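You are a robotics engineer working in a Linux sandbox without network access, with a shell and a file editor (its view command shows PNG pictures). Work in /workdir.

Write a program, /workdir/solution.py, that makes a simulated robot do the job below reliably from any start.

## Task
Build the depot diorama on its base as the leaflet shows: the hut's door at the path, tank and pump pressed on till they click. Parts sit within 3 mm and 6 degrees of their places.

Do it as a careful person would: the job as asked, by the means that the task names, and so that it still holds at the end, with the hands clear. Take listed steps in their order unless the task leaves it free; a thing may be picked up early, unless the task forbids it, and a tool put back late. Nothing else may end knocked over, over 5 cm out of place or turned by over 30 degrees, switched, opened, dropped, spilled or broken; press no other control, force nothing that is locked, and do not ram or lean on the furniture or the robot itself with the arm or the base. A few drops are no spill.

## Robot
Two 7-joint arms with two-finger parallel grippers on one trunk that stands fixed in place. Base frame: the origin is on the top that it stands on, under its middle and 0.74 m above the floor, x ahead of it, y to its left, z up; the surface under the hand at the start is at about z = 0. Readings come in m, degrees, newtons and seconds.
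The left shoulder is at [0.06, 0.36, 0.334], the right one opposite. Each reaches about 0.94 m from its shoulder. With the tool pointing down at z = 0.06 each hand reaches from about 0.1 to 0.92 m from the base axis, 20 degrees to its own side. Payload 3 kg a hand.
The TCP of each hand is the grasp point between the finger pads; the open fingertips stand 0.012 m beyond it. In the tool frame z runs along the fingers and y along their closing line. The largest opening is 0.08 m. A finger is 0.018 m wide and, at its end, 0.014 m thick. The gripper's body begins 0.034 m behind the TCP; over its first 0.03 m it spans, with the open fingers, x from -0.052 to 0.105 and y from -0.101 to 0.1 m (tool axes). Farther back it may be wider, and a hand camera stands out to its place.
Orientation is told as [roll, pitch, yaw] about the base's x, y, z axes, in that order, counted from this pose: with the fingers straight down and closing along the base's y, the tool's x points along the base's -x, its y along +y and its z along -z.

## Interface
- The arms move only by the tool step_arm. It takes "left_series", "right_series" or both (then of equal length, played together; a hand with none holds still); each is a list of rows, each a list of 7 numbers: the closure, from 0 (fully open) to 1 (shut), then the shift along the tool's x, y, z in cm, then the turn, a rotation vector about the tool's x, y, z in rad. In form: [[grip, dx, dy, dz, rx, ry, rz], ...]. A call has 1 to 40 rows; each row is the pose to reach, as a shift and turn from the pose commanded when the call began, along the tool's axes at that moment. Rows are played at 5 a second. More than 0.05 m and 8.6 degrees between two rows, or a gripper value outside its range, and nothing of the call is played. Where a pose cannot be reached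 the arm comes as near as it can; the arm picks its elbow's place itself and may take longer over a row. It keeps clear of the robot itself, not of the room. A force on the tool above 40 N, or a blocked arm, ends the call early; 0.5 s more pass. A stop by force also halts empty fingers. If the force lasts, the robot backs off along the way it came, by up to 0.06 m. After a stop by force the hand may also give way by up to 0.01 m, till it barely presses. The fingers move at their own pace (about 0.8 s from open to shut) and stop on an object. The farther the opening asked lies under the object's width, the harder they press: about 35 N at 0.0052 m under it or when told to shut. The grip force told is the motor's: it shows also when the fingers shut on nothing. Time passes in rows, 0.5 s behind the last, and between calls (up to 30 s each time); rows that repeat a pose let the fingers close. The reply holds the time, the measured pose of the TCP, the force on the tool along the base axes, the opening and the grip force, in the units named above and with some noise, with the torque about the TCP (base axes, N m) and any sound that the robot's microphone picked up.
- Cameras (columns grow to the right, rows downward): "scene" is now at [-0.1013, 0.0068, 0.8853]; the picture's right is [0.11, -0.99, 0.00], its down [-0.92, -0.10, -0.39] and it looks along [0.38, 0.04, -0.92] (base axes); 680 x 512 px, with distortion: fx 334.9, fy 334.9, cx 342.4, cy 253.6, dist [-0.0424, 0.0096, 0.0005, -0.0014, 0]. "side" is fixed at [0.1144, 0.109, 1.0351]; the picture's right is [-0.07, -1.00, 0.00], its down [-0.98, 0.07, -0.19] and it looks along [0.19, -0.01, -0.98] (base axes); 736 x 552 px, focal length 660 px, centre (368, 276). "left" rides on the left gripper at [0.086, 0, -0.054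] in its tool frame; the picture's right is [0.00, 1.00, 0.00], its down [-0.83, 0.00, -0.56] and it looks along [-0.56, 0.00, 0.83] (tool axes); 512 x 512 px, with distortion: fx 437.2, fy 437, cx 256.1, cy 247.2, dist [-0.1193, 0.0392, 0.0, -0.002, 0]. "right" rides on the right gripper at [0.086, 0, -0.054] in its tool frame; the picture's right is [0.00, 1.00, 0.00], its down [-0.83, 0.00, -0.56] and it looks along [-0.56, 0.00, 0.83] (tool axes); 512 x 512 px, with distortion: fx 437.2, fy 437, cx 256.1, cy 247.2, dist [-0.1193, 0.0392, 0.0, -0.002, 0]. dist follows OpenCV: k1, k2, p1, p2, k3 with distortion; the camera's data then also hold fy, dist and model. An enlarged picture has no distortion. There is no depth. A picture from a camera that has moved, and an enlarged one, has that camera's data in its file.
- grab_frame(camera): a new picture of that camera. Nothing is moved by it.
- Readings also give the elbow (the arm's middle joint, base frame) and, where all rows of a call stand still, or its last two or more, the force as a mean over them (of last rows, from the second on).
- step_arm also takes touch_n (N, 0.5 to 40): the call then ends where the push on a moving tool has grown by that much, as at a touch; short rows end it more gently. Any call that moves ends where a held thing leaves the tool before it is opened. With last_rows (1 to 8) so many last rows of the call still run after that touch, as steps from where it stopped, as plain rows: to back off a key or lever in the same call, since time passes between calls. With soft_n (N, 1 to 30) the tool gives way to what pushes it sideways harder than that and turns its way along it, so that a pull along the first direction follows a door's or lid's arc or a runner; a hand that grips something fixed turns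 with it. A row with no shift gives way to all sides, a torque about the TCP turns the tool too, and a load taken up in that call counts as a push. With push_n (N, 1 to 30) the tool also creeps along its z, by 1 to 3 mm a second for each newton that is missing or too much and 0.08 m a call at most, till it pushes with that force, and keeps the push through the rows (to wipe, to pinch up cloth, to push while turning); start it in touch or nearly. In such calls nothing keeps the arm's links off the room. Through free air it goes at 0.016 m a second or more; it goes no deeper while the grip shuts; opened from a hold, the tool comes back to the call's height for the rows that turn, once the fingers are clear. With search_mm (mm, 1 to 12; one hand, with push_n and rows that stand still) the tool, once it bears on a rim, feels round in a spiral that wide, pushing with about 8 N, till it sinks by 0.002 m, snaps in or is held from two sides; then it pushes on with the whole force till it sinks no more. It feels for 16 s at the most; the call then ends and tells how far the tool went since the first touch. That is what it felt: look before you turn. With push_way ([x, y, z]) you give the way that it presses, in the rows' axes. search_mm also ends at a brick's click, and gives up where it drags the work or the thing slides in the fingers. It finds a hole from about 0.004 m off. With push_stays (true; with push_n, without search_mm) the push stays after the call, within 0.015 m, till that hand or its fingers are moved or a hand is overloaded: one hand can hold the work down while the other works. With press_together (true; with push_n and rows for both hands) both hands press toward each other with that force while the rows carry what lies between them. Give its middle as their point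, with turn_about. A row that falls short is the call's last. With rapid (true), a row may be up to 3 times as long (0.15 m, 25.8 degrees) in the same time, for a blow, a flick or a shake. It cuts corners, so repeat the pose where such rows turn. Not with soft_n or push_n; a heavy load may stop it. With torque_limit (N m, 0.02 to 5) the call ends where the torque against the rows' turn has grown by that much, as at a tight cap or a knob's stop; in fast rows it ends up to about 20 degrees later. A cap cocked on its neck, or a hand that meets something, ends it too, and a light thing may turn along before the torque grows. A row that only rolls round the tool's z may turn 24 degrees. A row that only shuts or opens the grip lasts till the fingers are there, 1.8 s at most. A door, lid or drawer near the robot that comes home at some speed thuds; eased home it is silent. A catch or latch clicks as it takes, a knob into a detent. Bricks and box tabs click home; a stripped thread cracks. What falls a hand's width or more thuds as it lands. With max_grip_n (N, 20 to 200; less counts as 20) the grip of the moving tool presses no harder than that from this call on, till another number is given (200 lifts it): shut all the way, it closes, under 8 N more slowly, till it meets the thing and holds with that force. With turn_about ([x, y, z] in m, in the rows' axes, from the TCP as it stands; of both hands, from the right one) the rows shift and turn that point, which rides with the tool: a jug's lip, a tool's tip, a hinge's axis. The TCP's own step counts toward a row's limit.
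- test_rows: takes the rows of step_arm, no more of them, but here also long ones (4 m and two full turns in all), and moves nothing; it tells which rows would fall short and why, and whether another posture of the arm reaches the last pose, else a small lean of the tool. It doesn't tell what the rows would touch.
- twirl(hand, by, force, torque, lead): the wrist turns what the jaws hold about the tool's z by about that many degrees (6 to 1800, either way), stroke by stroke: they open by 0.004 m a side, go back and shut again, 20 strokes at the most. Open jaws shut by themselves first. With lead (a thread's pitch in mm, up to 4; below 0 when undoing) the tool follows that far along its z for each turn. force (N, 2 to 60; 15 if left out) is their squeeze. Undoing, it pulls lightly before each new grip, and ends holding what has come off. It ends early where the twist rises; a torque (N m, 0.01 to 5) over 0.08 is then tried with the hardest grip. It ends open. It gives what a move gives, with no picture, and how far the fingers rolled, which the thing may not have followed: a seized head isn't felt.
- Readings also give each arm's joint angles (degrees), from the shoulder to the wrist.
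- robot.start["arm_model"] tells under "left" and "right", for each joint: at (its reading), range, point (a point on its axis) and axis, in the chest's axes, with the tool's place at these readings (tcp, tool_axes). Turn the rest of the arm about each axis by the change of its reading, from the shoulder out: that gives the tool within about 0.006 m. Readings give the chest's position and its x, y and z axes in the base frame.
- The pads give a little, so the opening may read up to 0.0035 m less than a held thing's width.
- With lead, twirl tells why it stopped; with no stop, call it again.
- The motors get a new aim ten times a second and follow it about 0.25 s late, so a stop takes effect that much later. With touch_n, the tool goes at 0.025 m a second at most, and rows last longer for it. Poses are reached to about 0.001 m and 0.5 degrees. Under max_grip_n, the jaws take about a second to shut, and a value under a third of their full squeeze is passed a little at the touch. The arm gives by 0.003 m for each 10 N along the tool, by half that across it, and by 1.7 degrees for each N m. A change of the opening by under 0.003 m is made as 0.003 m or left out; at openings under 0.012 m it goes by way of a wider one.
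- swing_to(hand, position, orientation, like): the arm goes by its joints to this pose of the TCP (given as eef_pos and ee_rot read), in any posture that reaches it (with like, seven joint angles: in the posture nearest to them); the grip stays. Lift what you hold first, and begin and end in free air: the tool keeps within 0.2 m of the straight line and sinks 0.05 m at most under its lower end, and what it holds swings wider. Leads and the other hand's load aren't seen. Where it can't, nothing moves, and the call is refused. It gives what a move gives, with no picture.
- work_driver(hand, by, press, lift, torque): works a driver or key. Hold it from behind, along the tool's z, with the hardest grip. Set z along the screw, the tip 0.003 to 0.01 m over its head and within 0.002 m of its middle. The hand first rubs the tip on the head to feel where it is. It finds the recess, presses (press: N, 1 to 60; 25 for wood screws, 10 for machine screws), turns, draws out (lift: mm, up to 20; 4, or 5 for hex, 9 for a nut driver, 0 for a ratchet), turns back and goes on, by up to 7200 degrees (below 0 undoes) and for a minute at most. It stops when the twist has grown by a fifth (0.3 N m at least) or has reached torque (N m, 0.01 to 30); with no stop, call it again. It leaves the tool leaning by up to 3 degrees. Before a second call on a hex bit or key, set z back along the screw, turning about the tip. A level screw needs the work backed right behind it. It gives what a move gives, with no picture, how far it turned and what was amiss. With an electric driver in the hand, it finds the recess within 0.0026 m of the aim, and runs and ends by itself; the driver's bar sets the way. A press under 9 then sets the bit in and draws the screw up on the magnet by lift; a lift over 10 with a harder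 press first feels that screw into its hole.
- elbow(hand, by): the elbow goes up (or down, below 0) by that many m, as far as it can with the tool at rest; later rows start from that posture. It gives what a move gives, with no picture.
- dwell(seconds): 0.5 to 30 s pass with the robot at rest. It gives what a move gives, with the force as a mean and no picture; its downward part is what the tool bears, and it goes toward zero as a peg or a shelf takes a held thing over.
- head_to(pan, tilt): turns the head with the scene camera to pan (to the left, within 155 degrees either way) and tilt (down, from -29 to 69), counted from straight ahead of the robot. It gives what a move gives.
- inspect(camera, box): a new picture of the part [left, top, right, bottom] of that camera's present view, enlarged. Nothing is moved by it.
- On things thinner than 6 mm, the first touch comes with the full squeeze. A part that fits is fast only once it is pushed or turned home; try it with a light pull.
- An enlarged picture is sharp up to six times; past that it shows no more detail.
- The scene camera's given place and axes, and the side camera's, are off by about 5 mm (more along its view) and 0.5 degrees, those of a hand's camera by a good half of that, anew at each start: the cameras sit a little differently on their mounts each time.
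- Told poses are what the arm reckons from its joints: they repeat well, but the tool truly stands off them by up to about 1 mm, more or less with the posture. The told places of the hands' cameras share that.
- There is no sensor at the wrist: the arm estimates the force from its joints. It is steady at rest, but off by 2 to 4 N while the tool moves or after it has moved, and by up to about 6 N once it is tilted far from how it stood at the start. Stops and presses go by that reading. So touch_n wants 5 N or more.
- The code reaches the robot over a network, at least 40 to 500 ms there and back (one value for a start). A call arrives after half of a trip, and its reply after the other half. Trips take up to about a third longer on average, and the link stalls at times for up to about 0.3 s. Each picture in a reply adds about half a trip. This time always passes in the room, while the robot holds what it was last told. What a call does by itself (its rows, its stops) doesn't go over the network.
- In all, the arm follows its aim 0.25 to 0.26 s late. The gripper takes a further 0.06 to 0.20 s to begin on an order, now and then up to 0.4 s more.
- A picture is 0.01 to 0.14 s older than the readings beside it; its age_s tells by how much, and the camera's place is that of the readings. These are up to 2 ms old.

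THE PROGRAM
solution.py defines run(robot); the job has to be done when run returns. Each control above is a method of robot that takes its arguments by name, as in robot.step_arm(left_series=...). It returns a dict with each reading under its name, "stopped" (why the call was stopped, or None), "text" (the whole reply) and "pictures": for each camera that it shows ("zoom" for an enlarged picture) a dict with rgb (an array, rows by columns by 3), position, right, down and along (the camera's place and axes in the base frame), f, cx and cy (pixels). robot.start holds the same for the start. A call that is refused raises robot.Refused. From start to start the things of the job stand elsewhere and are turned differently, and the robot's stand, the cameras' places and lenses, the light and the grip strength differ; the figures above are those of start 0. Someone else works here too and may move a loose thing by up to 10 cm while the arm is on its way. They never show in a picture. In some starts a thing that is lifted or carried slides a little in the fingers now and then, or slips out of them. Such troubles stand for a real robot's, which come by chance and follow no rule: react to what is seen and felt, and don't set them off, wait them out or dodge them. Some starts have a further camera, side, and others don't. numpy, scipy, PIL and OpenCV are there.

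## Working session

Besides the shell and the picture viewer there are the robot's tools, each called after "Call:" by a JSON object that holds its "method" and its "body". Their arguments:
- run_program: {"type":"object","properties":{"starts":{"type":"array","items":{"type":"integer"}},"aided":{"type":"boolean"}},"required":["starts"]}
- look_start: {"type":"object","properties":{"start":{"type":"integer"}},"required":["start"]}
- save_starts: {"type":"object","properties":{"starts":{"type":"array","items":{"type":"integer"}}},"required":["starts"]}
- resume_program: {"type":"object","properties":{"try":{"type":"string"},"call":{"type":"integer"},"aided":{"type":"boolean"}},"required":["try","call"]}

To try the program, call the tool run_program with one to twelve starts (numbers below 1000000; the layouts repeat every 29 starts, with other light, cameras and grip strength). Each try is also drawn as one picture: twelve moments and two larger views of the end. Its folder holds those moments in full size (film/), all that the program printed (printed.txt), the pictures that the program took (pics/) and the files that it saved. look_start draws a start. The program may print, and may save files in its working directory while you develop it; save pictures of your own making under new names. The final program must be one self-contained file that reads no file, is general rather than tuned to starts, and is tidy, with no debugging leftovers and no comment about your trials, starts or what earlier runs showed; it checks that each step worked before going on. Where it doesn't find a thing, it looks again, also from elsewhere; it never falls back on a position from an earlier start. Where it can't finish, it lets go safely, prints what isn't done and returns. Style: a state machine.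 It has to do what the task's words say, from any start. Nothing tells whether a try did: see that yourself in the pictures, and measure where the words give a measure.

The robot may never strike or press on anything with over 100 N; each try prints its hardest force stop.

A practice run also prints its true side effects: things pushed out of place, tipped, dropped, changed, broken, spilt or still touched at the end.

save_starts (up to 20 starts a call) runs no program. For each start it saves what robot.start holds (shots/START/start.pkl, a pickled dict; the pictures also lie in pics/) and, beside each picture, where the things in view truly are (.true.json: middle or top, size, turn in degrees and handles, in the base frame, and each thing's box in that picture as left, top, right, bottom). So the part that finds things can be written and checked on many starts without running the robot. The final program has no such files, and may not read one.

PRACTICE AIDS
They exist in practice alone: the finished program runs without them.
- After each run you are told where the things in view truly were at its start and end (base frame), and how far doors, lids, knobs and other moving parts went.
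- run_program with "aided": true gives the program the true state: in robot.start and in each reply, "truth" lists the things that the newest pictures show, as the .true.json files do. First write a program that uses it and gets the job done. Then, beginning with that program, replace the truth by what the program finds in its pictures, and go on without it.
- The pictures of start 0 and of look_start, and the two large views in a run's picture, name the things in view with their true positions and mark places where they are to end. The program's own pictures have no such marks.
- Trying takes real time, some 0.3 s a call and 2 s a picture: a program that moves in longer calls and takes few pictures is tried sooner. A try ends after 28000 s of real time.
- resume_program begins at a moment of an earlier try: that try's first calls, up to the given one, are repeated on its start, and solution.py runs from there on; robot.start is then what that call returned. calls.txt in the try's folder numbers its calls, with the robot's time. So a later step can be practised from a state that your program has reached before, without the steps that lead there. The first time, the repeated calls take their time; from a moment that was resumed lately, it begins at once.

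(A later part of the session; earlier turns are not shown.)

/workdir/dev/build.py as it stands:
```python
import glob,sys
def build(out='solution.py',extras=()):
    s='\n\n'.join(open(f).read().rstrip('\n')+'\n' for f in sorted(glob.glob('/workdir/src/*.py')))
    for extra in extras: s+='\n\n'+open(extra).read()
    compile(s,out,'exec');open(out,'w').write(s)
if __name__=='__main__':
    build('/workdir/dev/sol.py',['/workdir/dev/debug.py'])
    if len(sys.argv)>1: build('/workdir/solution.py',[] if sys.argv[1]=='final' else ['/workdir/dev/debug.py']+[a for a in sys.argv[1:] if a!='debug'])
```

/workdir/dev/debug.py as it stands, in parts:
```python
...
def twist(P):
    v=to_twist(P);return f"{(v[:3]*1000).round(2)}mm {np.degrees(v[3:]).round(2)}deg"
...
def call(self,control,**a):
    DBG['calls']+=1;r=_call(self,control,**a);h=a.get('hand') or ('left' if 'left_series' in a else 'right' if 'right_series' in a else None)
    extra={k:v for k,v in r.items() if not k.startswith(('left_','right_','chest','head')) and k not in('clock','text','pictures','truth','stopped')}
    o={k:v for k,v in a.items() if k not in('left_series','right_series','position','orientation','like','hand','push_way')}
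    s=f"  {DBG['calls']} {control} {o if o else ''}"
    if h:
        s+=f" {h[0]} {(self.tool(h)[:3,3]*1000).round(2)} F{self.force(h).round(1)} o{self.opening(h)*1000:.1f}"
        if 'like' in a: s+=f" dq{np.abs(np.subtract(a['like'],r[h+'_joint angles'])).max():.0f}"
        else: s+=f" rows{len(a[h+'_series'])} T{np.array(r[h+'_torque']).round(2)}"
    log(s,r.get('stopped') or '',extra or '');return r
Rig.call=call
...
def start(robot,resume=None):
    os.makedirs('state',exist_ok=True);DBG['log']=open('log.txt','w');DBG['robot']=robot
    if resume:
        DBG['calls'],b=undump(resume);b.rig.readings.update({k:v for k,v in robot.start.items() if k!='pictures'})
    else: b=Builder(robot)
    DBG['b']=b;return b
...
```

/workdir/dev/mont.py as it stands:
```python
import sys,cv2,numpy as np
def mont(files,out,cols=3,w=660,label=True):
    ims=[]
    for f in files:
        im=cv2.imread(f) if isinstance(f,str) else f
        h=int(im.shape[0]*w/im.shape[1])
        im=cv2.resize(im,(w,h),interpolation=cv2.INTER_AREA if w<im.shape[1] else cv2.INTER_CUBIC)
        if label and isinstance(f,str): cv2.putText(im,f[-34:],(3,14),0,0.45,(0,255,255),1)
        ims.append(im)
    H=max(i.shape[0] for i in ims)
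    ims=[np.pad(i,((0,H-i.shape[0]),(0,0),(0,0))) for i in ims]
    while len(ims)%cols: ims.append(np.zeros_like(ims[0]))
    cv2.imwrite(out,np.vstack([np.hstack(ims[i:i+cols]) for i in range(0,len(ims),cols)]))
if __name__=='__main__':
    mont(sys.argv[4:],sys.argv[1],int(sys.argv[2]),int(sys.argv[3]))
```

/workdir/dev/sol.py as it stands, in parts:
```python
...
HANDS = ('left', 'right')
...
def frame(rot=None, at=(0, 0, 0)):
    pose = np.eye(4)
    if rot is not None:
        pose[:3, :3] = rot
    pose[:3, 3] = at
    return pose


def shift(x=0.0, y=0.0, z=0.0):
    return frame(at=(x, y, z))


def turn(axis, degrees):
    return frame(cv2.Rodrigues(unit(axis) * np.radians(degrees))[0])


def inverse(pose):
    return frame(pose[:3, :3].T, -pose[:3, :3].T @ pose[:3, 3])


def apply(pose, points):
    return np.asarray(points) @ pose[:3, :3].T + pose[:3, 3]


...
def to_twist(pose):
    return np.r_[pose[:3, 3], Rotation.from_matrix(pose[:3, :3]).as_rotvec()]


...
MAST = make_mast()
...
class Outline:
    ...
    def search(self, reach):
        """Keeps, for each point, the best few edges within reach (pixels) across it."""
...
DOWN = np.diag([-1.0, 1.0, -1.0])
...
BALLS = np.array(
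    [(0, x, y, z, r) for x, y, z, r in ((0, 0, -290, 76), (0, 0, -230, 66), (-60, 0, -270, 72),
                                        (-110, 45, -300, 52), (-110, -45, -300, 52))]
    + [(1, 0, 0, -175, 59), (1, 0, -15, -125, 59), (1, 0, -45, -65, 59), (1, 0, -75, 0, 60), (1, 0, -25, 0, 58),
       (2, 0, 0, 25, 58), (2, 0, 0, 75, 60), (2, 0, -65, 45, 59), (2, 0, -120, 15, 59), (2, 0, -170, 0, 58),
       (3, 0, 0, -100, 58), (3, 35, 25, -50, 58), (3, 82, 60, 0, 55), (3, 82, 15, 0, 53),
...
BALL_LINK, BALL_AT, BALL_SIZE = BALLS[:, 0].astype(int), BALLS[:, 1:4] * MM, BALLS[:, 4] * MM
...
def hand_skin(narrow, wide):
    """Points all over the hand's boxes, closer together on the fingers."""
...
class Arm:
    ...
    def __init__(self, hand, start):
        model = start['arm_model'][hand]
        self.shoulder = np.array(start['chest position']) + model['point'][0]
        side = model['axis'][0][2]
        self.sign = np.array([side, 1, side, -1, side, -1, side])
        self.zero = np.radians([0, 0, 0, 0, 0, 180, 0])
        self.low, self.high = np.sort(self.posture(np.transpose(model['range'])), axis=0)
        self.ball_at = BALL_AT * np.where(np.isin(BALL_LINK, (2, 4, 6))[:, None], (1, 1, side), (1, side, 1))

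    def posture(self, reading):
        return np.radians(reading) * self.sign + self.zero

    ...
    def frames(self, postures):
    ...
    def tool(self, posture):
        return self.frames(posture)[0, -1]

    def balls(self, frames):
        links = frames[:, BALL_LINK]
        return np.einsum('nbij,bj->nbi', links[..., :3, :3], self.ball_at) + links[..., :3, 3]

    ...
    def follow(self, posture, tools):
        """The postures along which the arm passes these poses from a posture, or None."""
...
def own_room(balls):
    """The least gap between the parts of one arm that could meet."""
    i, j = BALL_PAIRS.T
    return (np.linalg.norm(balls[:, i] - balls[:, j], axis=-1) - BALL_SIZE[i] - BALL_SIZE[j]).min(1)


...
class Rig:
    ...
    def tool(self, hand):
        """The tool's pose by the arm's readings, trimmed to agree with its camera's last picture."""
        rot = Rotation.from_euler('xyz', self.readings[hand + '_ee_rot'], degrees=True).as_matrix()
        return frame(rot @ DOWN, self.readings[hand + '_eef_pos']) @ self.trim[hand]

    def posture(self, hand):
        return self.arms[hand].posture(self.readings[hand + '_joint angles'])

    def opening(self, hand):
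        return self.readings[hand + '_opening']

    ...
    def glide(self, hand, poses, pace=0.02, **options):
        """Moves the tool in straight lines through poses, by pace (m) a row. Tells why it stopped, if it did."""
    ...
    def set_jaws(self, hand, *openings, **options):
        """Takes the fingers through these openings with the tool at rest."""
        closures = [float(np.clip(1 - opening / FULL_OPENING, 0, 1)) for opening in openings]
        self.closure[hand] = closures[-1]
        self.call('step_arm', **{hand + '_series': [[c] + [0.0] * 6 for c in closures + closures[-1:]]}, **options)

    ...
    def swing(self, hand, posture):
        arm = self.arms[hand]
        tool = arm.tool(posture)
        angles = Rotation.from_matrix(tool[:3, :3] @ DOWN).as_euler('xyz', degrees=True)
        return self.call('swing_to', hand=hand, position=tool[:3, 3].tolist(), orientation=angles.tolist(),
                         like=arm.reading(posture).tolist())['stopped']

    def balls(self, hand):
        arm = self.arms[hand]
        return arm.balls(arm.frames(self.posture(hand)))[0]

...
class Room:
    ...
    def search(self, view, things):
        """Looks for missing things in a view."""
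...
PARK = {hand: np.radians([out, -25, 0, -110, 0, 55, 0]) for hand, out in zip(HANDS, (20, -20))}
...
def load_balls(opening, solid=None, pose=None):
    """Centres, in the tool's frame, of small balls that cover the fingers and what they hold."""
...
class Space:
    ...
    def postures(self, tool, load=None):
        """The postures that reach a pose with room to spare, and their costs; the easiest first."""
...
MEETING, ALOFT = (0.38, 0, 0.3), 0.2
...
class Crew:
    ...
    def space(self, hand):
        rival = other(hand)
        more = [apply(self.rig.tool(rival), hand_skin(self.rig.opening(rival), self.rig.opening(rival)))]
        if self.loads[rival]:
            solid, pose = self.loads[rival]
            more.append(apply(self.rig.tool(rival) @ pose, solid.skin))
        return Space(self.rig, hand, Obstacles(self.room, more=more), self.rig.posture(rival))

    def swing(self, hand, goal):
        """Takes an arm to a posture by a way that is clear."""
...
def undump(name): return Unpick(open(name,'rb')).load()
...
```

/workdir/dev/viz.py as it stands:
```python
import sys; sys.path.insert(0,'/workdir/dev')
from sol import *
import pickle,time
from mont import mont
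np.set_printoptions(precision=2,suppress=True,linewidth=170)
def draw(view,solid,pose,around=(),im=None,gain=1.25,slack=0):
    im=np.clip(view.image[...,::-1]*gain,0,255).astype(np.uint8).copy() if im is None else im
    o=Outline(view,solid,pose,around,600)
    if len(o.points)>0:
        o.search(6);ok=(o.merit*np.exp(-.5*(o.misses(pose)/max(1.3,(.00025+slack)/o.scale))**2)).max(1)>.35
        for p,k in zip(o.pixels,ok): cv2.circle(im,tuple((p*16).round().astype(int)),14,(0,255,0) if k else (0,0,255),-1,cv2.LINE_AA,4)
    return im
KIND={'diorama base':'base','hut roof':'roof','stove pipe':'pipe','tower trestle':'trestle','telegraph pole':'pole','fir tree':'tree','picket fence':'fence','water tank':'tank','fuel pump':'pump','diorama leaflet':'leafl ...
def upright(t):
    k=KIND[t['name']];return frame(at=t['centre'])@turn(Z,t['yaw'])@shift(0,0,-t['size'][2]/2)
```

```bash
cd /workdir; sed -n '/^\[5\]/,/^\[13\]/p' runs/011_start3/log.txt | cut -c1-190; grep -A5 INSERT runs/011_start3/log.txt | tail -n +7 | cut -c1-230; tail -14 runs/011_start3/log.txt | cut -c1-190
```

```text
[5] REACH window wall call=15 t=30 cpu=16
  16 step_arm  l [474.91 332.03 217.66] F[ 0.3 -0.3 -0.4] o16.9 rows2 T[-0.09 -0.15  0.07]  {"left joints allow a turn about the tool's z of": [160.0, -160.0]}
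  17 swing_to  l [484.06 319.08 112.5 ] F[ 0.1 -0.6  2.2] o16.9 dq1  
  18 grab_frame {'camera': 'left'}  {'taken': ''}
    fit#0 review hut board q=0.59 n=322 d=[-0.27 -2.66 -1.86] [0.1  0.05 0.01]
    fit#1 review window wall q=0.95 n=215 d=[0.3  2.44 1.96] [ 0.01  0.17 -0.1 ]
    fit#2 review end wall q=0.79 n=302 d=[0.84 2.52 1.95] [ 0.27 -1.6   0.12]
[6] GRASP window wall call=18 t=34 cpu=16
  19 step_arm  l [484.25 319.23  95.89] F[1.2 0.1 1.9] o16.9 rows3 T[-0.01  0.1  -0.03]  {"left joints allow a turn about the tool's z of": [130.0, -250.0]}
  20 step_arm {'touch_n': 7} l [484.45 319.43  53.09] F[-0.7  0.4  1.4] o16.9 rows9 T[-0.02 -0.07  0.07]  {"left joints allow a turn about the tool's z of": [170.0, -250.0]}
  21 step_arm  l [484.35 319.52  53.09] F[-0.5 -0.1  1. ] o5.0 rows3 T[-0.01 -0.15  0.11]  {"left joints allow a turn about the tool's z of": [170.0, -250.0]}
  22 step_arm {'touch_n': 25} l [484.65 318.92  88.59] F[-1.2 -0.2  0.3] o5.0 rows8 T[ 0.11 -0.05 -0.13]  {"left joints allow a turn about the tool's z of": [170.0, -250.0]}
[7] CARRY window wall call=22 t=43 cpu=16
  23 grab_frame {'camera': 'left'}  {'taken': ''}
    fit#0 measure_held window wall q=0.90 n=161 d=[0.05 0.32 0.4 ] [ 0.16 -0.1  -0.1 ]
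    fit#1 measure_held window wall q=0.91 n=160 d=[0.05 0.53 0.86] [-0.01 -0.1  -0.1 ]
  24 swing_to  l [483.95 318.8  247.1 ] F[0.7 1.4 0. ] o5.0 dq0  
  25 swing_to  l [420.36 116.9  246.4 ] F[ 0.1 -0.5 -0.3] o5.0 dq3  
  26 swing_to  l [420.36 116.2  147.1 ] F[-1.   1.4  1.5] o5.0 dq3  
    move seat left cost 1.2 lean 0/0 w5.1 open17 grip [-0.25 -0.02 44.53] rpy[179.99   0.21 179.81]
[8] AIM window wall call=26 t=50 cpu=17
  27 grab_frame {'camera': 'left'}  {'taken': ''}
    fit#0 sight base q=0.80 n=316 d=[ 0.33 -0.45  0.63] [ 0.13  0.14 -0.04]
    fit#1 measure_held window wall q=0.92 n=161 d=[-0.05  0.11  0.21] [-0.07 -0.01 -0.06]
    fit#2 measure_held window wall q=0.92 n=160 d=[-0.04  0.26  0.57] [-0.22 -0.   -0.06]
  28 step_arm  l [421.08 115.93 120.02] F[ 0.  -0.2 -0.1] o5.0 rows3 T[ 0.01 -0.05  0.07]  {"left joints allow a turn about the tool's z of": [190.0, -180.0]}
  29 grab_frame {'camera': 'left'}  {'taken': ''}
  30 grab_frame {'camera': 'left'}  {'taken': ''}
    fit#3 sight base q=0.78 n=537 d=[ 0.08  0.12 -0.05] [ 0.09  0.15 -0.01]
    fit#4 measure_held window wall q=0.90 n=320 d=[0.03 0.18 0.34] [-0.13  0.06  0.03]
    fit#5 measure_held window wall q=0.90 n=316 d=[0.04 0.32 0.69] [-0.27  0.07  0.04]
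  31 step_arm  l [421.17 114.74 114.9 ] F[-0.8 -0.8 -0.3] o5.0 rows2 T[ 0.14 -0.14  0.06]  {"left joints allow a turn about the tool's z of": [160.0, -180.0]}
  32 step_arm  l [421.57 115.94 115.1 ] F[-1.  -0.8  0.1] o5.0 rows3 T[ 0.02 -0.12  0.04]  {"left joints allow a turn about the tool's z of": [160.0, -180.0]}
  33 step_arm  l [420.67 114.74 114.1 ] F[-0.5  0.1  0.8] o5.0 rows3 T[ 0.11 -0.1   0.06]  {"left joints allow a turn about the tool's z of": [160.0, -180.0]}
  34 step_arm  l [421.17 115.84 114.6 ] F[-0.5  1.  -0.9] o5.0 rows3 T[-0.17 -0.12  0.01]  {"left joints allow a turn about the tool's z of": [160.0, -180.0]}
[9] INSERT window wall call=34 t=58 cpu=17
  35 step_arm {'touch_n': 6} l [421.27 115.44 106.2 ] F[-0.5  0.2 -0.1] o5.0 rows6 T[-0.23 -0.18  0.06]  {"left joints allow a turn about the tool's z of": [160.0, -180.0]}
  36 step_arm {'touch_n': 10} l [421.47 115.24  68.2 ] F[-1.3 -1.3  0.7] o5.0 rows14 T[ 0.06 -0.26  0.01] stopped in row 14 (left hand): the force on the tool changed by as much as was asked
  37 step_arm {'push_n': 12} l [421.57 115.15  68.2 ] F[-4.4  0.5 11.5] o5.0 rows5 T[ 0.31 -0.27  0.  ]  {"left joints allow a turn about the tool's z of": [200.0, -220.0]}
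[10] RELEASE window wall call=37 t=66 cpu=17
  38 step_arm  l [421.47 115.14  68.  ] F[-0.9 -1.   0.2] o17.0 rows3 T[ 0.01 -0.25  0.02]  {"left joints allow a turn about the tool's z of": [200.0, -220.0]}
  39 step_arm  l [420.97 115.94 124.5 ] F[0.2 0.  0.2] o17.0 rows8 T[ 0.02 -0.13 -0.07]  {"left joints allow a turn about the tool's z of": [150.0, -170.0]}
    on seat [ 0.29  0.49 -0.  ]mm [ 0.09 -0.25  0.05]deg
[11] CHECK window wall call=39 t=70 cpu=17
  40 grab_frame {'camera': 'left'}  {'taken': ''}
    fit#0 review base q=0.77 n=176 d=[-0.07  0.04  0.04] [-0.11 -0.18  0.  ]
    fit#1 check window wall q=0.93 n=186 d=[-0.41  1.22  0.92] [ 0.96  0.62 -0.09]
    on seat [-1.38 -0.27  0.92]mm [-0.55  0.69 -0.04]deg
[12] CHOOSE window wall call=40 t=70 cpu=17
[13] LOCATE end wall call=40 t=70 cpu=17
--
[19] INSERT end wall call=62 t=103 cpu=18
  63 step_arm {'touch_n': 6} l [388.58 166.03 111.66] F[ 2.5 -1.   0.6] o5.0 rows6 T[-0.05  0.05  0.  ] stopped in row 5 (left hand): the force on the tool changed by as much as was asked; the commanded pose now lies on the row's 
  64 step_arm {'push_n': 12, 'search_mm': 2} l [389.18 166.13  68.56] F[0.4 0.6 1.1] o5.0 rows5 T[-0.07 -0.09  0.01] stopped in row 5 (left hand): it sank and bears again, or is held from two sides; the commanded pose is now the m
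  65 step_arm {'touch_n': 10} l [389.38 166.13  68.46] F[-0.3  1.1  0.9] o5.0 rows2 T[-0.1  -0.08  0.  ] stopped in row 2 (left hand): the force on the tool changed by as much as was asked; the commanded pose now lies on the row's
  66 step_arm {'push_n': 12} l [389.38 165.93  68.36] F[-3.5  2.  12.3] o5.0 rows5 T[-0.04  0.23 -0.04]  {"left joints allow a turn about the tool's z of": [280.0, -140.0]}
[20] RELEASE end wall call=66 t=113 cpu=18
--
[29] INSERT end wall call=95 t=158 cpu=20
  96 step_arm {'touch_n': 6} r [384.96  66.44 112.  ] F[ 0.   0.1 -0.6] o5.0 rows6 T[ 0.07  0.01 -0.01] stopped in row 6 (right hand): the force on the tool changed by as much as was asked; the commanded pose now lies on the row's
  97 step_arm {'push_n': 12, 'search_mm': 2} r [384.96  66.04  69.  ] F[0.5 0.8 0.1] o5.0 rows5 T[-0.09 -0.08 -0.07] stopped in row 5 (right hand): it sank and bears again, or is held from two sides; the commanded pose is now the 
  98 step_arm {'touch_n': 10} r [384.96  66.04  69.  ] F[-0.5  0.8 -0.3] o5.0 rows2 T[-0.07 -0.05 -0.07] stopped in row 2 (right hand): the force on the tool changed by as much as was asked; the commanded pose now lies on the row'
  99 step_arm {'push_n': 12} r [385.26  66.24  69.  ] F[-2.9 -3.2 11.4] o5.0 rows5 T[-0.06  0.27 -0.17]  {"right joints allow a turn about the tool's z of": [280.0, -120.0]}
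[30] RELEASE end wall call=99 t=171 cpu=20
--
[39] INSERT door wall call=126 t=210 cpu=21
  127 step_arm {'touch_n': 6} r [353.36 117.14 109.46] F[-0.2 -0.1 -0.5] o5.0 rows6 T[ 0.15  0.07 -0.05]  {"right joints allow a turn about the tool's z of": [180.0, -220.0]}
  128 step_arm {'touch_n': 10} r [353.56 117.33  70.36] F[ 0.  -1.4  7.6] o5.0 rows15 T[0.3  0.42 0.03]  {"right joints allow a turn about the tool's z of": [180.0, -220.0]}
  129 step_arm {'push_n': 12} r [353.56 117.33  70.36] F[-1.6 -3.  12.4] o5.0 rows5 T[ 0.21  0.39 -0.04]  {"right joints allow a turn about the tool's z of": [180.0, -220.0]}
[40] RELEASE door wall call=129 t=218 cpu=21
  130 step_arm  r [353.56 117.33  70.26] F[ 1.3  0.7 -0.5] o18.0 rows3 T[-0.01  0.34 -0.07]  {"right joints allow a turn about the tool's z of": [180.0, -220.0]}
  135 grab_frame {'camera': 'right'}  {'taken': ''}
    fit#0 review roof q=0.75 n=266 d=[-1.43 -2.11  2.38] [0.66 1.29 0.25]
[44] PLAN roof call=135 t=227 cpu=22
    move seat right cost 1.0 lean 13/15 w22.0 open34 grip [ 0.78 -0.   42.9 ] rpy[-180.  -15. -180.]
[45] REACH roof call=135 t=227 cpu=22
  136 step_arm  r [145.94 143.39 193.52] F[ 0.7 -0.2 -0.1] o34.0 rows2 T[0.14 0.18 0.01]  {"right joints allow a turn about the tool's z of": [80.0, -50.0]}
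  137 swing_to  r [239.28  18.2  220.05] F[ 0.3 -0.3 -0.2] o34.0 dq0  
  138 swing_to  r [104.51 186.9  103.45] F[ 0.  -0.1 -0.9] o34.0 dq0  
  139 grab_frame {'camera': 'right'}  {'taken': ''}
    fit#0 review roof q=0.73 n=302 d=[ 1.25  3.32 -1.  ] [ 2.77 -4.01 -0.32]
[46] GRASP roof call=139 t=234 cpu=22
  140 step_arm  r [106.61 192.5   85.5 ] F[ 0.1  0.8 -1. ] o34.0 rows3 T[-0.17  0.02  0.02]  {"right joints allow a turn about the tool's z of": [0.0, -20.0]}
  141 step_arm {'touch_n': 7} r [107.6 194.5  73.9] F[-0.3  0.3 -1.3] o34.0 rows9 T[-0.06 -0.08  0.03]  {'right hand out of reach, approached as far as the arm can': "row 4 (row 4: the arm w
[47] RECOVER roof call=141 t=237 cpu=22
```

```bash
cd /workdir && grep -h "^  141\|^  64 " runs/011_start3/log.txt | cut -c90-700; cat > dev/fits.py <<'EOF'
"""python3 dev/fits.py RUN n:k[:view] ... -> /tmp/o.png overlays of logged fits"""
from viz import *
import glob
def rundir(r): return glob.glob(f'/workdir/runs/*{r}')[-1] if 'start' in r else sorted(glob.glob(f'/workdir/runs/*_start{r}'))[-1]
def load_fit(r,n,k):
    f=undump(f'{rundir(r)}/state/{int(n):03d}_fits.pkl')[int(k)]
    for v,e in zip(f['views'],f['eyes']): v.camera.correction=inverse(v.told)@e
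    return f
def load_state(r,n): return undump(f'{rundir(r)}/state/{int(n):03d}.pkl')[1]
if __name__=='__main__':
    ims=[];r=sys.argv[1]
    for a in sys.argv[2:]:
        if ':' not in a: r=a;continue
        n,k,*v=a.split(':');f=load_fit(r,n,k);ims.append(draw(f['views'][int(v[0]) if v else 0],f['solid'],f['pose'],f['around'],slack=f['k'].get('slack',0)))
    mont(ims,'/tmp/o.png',min(len(ims),3 if len(ims)!=4 else 4),min(1500,520*len(ims)))
EOF
cat > dev/tmp.py <<'EOF'
from fits import *
b=load_state('3',47);a=b.rig.arms['right'];print(np.degrees(b.rig.posture('right')),np.degrees(b.move.take.posture),np.degrees(b.move.take.empty),np.degrees(a.low),np.degrees(a.high),sep='\n')
A,B=b.rig.balls('right'),b.rig.balls('left');D=cdist(A,B)-BALL_SIZE-BALL_SIZE[:,None];i,j=np.unravel_index(D.argmin(),D.shape);print('rival',D.min(),BALLS[i],BALLS[j]);D=cdist(A,MAST.skin).min(1)-BALL_SIZE;print('mast',D.min(),BALLS[D.argmin()],A[D.argmin()],'own',own_room(A[None]))
EOF
python3 dev/tmp.py; python3 dev/fits.py 3 8:3 8:4 45:0
```

```text
 rows5 T[-0.07 -0.09  0.01] stopped in row 5 (left hand): it sank and bears again, or is held from two sides; the commanded pose is now the measured one {"left joints allow a turn about the tool's z of": [280.0, -140.0], 'the left tool went since the first touch': [0.0003, 0.0005, -0.0428], 'stopped in row 5 (left hand)': 'it sank and bears again, or is held from two sides; the commanded pose is now the measured one'}
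 -0.08  0.03]  {'right hand out of reach, approached as far as the arm can': "row 4 (row 4: the arm would meet the robot's body; short by 0.007 m and 0.0 degrees)", "right joints allow a turn about the tool's z of": [0.0, -10.0]}
[  44.5   32.8   37.2 -127.   -64.1  153.5  -96.9]
[  47.11   37.05   33.65 -124.4   -68.52  154.6   -94.14]
[  41.02   27.83   41.5  -130.25  -58.51  152.79 -100.81]
[-164.  -99. -164. -174. -164.    1. -209.]
[164.  99. 164.  -6. 164. 213. 119.]
rival 0.03456311819921899 [ 6. 88. 35.  0. 48.] [ 2.  0.  0. 75. 60.]
mast 0.045511766866432476 [ 5.  0. 82.  0. 52.] [0.08 0.04 0.25] own [0.05]
```

View /tmp/o.png

```text
read_image /tmp/o.png failed: ret.returncode=1, ret.stderr=b'convert: the picture is 4500x1500 pixels; each side may be at most 4096\n'
```

```bash
cd /workdir && sed -i 's/min(1500,520\*len(ims)))/380 if len(ims)==4 else 500)/' dev/fits.py && python3 dev/fits.py 3 8:3 8:4 45:0; sed -i "s/if not k.startswith(('left_','right_','chest','head'))/if not k.startswith(('left_','right_','chest','head','left joints','right joints','taken','stopped in'))/; s/log(s,r.get('stopped') or '',/log(s,(r.get('stopped') or '').split('; the commanded')[0].replace('the force on the tool changed by as much as was asked','touch'),/" dev/debug.py
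cat > dev/x_margin.py <<'EOF'
def run(robot):
    b=start(robot);rig=b.rig
    for h in HANDS: rig.swing(h,PARK[h])
    arm=rig.arms['right']
    def probe(tag,way,n=40,step=.005):
        T=rig.tool('right');poses=[shift(*way*step*k)@T for k in range(1,n+1)]
        rows=[[0.7,*(to_twist(inverse(T)@p)[:3]*100).tolist(),0,0,0] for p in poses]
        r=robot.test_rows(right_series=rows);msg=r.get('right hand would fall short')
        if not msg: print(tag,'free');k=n
        else:
            import re;k=int(re.search(r'\d+',msg).group())
        q=arm.follow(rig.posture('right'),poses[:k])
        if q is None: print(tag,'nofollow',str(msg)[:60]);return
        A=arm.balls(arm.frames(q[-1]))[0];D=cdist(A,rig.balls('left'))-BALL_SIZE-BALL_SIZE[:,None];i,j=np.unravel_index(D.argmin(),D.shape);M=cdist(A,MAST.skin).min(1)-BALL_SIZE
        hs=apply(poses[k-1],hand_skin(rig.opening('right'),rig.opening('right')))
        hh=cKDTree(apply(rig.tool('left'),hand_skin(rig.opening('left'),rig.opening('left')))).query(hs)[0].min()
        print(tag,k,f"rival {D.min()*1000:.0f} L{BALL_LINK[i]}-L{BALL_LINK[j]} hands {hh*1000:.0f} mast {M.min()*1000:.0f} L{BALL_LINK[M.argmin()]} box {cKDTree(MAST.skin).query(hs)[0].min()*1000:.0f}",'body' if 'body' in str(msg) else str(msg)[:90])
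    def go(h,T):
        sp=b.crew.space(h);q,c=sp.postures(T,load_balls(.02));b.crew.swing(h,q[0])
    for h in HANDS: rig.set_jaws(h,.02)
    D=frame(DOWN)
    for tag,T,way in (('mast y',shift(0,-.18,.3)@turn(X,30)@turn(Z,90)@D,Y),('mast x',shift(.2,0,.25)@turn(Z,90)@D,-X),('mast fore',shift(.22,.17,.2)@turn(Z,90)@D,-X),
                      ('shoulder',shift(.3,.3,.22)@turn(Z,90)@D,-X),('shoulder y',shift(.16,.1,.22)@turn(Z,60)@D,Y)):
        try: go('right',T);probe(tag,way)
        except Exception as e: print(tag,repr(e)[:80])
    go('right',shift(.38,-.3,.35)@D)
    L=shift(*MEETING)@turn(X,-45)@turn(Z,-90)@D;go('left',L)
    R=shift(*MEETING)@turn(X,45)@turn(Z,90)@D@shift(z=-.09);go('right',R);probe('hands',R[:3,2],40,.0025)
    rig.glide('right',[R@shift(z=.06)],pace=.004,touch_n=6);print(twist(inverse(R)@rig.tool('right')));probe('hands',R[:3,2],30,.001)
EOF
python3 dev/build.py dev/x_margin.py
```

```text
(no output)
```

View /tmp/o.png

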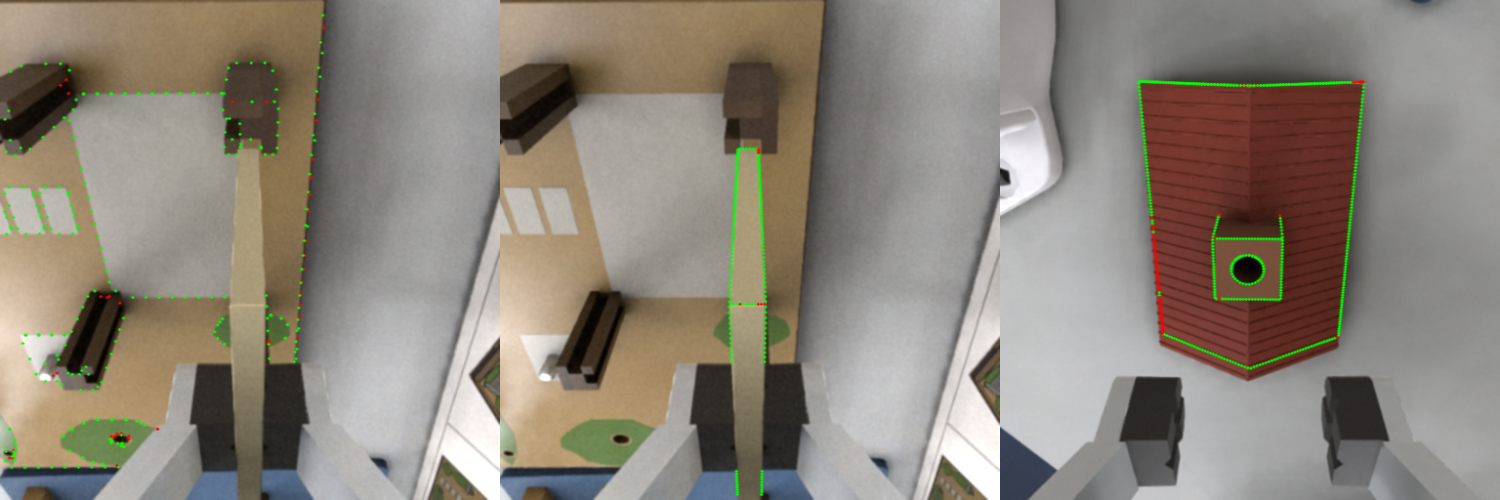

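Call:
{"method": "run_program", "body": {"starts": [3]}}

```text
start 3: the program ran to its end; ended at 39 s after 23 calls; force stops 0; side effects: none; picture: runs/012_start3/film.png
truly, at the start (base frame, m): diorama base middle [0.343, 0.056, 0.034], turned -92.0 degrees; door wall middle [0.38, 0.317, 0.036], turned -89.0 degrees; window wall middle [0.484, 0.319, 0.036], turned -89.0 degrees; end wall middle [0.328, 0.316, 0.036], turned -89.0 degrees; end wall middle [0.432, 0.318, 0.036], turned -89.0 degrees; hut roof middle [0.112, 0.2, 0.024], turned 50.0 degrees; stove pipe middle [0.467, -0.37, 0.006], turned -102.0 degrees; tower trestle middle [0.188, -0.068, 0.048], turned -103.0 degrees; telegraph pole middle [0.49, -0.157, 0.078], turned -89.0 degrees; fir tree middle [0.422, -0.156, 0.071], turned -113.0 degrees; picket fence middle [0.246, -0.175, 0.033], turned -89.0 degrees; picket fence middle [0.306, -0.174, 0.033], turned -89.0 degrees; water tank middle [0.357, -0.277, 0.029], turned -7.0 degrees; fuel pump middle [0.307, -0.264, 0.034], turned -89.0 degrees; diorama leaflet middle [0.635, -0.012, 0.133], turned -88.0 degrees; nose case middle [0.465, -0.515, 0.024], turned -89.0 degrees
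truly, at the end (base frame, m): diorama base middle [0.343, 0.056, 0.034], turned -92.0 degrees; door wall middle [0.38, 0.317, 0.036], turned -89.0 degrees; window wall middle [0.484, 0.319, 0.036], turned -89.0 degrees; end wall middle [0.328, 0.316, 0.036], turned -89.0 degrees; end wall middle [0.432, 0.318, 0.036], turned -89.0 degrees; hut roof middle [0.112, 0.2, 0.024], turned 50.0 degrees; stove pipe middle [0.467, -0.37, 0.006], turned -102.0 degrees; tower trestle middle [0.188, -0.068, 0.048], turned -103.0 degrees; telegraph pole middle [0.49, -0.157, 0.078], turned -89.0 degrees; fir tree middle [0.422, -0.156, 0.071], turned -113.0 degrees; picket fence middle [0.246, -0.175, 0.033], turned -89.0 degrees; picket fence middle [0.306, -0.174, 0.033], turned -89.0 degrees; water tank middle [0.357, -0.277, 0.029], turned -7.0 degrees; fuel pump middle [0.307, -0.264, 0.034], turned -89.0 degrees; diorama leaflet middle [0.635, -0.012, 0.133], turned -88.0 degrees; yard parts board middle [0.369, -0.211, 0.012], turned -89.0 degrees
mast y IndexError('index 0 is out of bounds for axis 0 with size 0')
mast x 26 rival 165 L8-L2 hands 437 mast -13 L8 box 2 body
mast fore 22 rival 13 L8-L2 hands 325 mast 43 L5 box 114 row 22, 23, 24, 25, 26, 27, 28, 29, 30, 31, 32, 33, 34, 35, 36, 37, 38, 39, 40 (row 22: th
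shoulder 10 rival 1 L8-L2 hands 176 mast 162 L3 box 290 row 10, 11, 12, 13, 14, 15, 16, 17, 18, 19, 20, 21, 22, 23, 24, 25, 26, 27, 28, 29, 30, 31
shoulder y 12 rival 4 L8-L2 hands 307 mast 79 L5 box 120 row 12, 13, 14, 15, 16, 17, 18, 19, 20, 21, 22, 23, 24, 25, 26, 27, 28, 29, 30, 31, 32, 33
hands free
hands 40 rival -25 L8-L8 hands 0 mast 217 L0 box 290 None
[-0.57  0.4  59.74]mm [ 0.03 -0.3  -0.07]deg
hands free
hands 30 rival -19 L8-L8 hands 0 mast 217 L0 box 295 None
```

```bash
cd /workdir && wc -l src/*.py dev/*.py && ls runs
```

```text
    90 src/a_head.py
   329 src/b_shapes.py
   226 src/c_vision.py
   177 src/d_arm.py
   112 src/e_rig.py
   182 src/f_search.py
   167 src/g_room.py
   153 src/h_space.py
   282 src/i_plan.py
    23 src/j_steps.py
   138 src/k_crew.py
   258 src/l_build.py
    48 dev/ba.py
     8 dev/build.py
    74 dev/debug.py
    13 dev/edit.py
    15 dev/fits.py
    26 dev/greens.py
    20 dev/meas.py
    18 dev/meas2.py
    15 dev/mont.py
    30 dev/mosaic.py
    12 dev/ortho.py
    23 dev/side.py
  2235 dev/sol.py
    18 dev/survey.py
    10 dev/t_close.py
    29 dev/t_col.py
    39 dev/t_det.py
    14 dev/t_fing.py
    24 dev/t_fit.py
    20 dev/t_kin.py
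    20 dev/t_one.py
    16 dev/t_survey.py
     3 dev/tmp.py
    15 dev/viz.py
    35 dev/why.py
    60 dev/worlds.py
    27 dev/x_fine.py
    29 dev/x_margin.py
    52 dev/x_show.py
    13 dev/x_survey.py
    46 dev/xlib.py
  5144 total
002_start1
004_start0
005_start0
006_start0
007_start0
008_start0
009_start0
010_start1
010_start11
010_start12
010_start18
010_start20
010_start21
010_start24
010_start25
010_start27
010_start5
010_start6
010_start9
011_start3
012_start3
```

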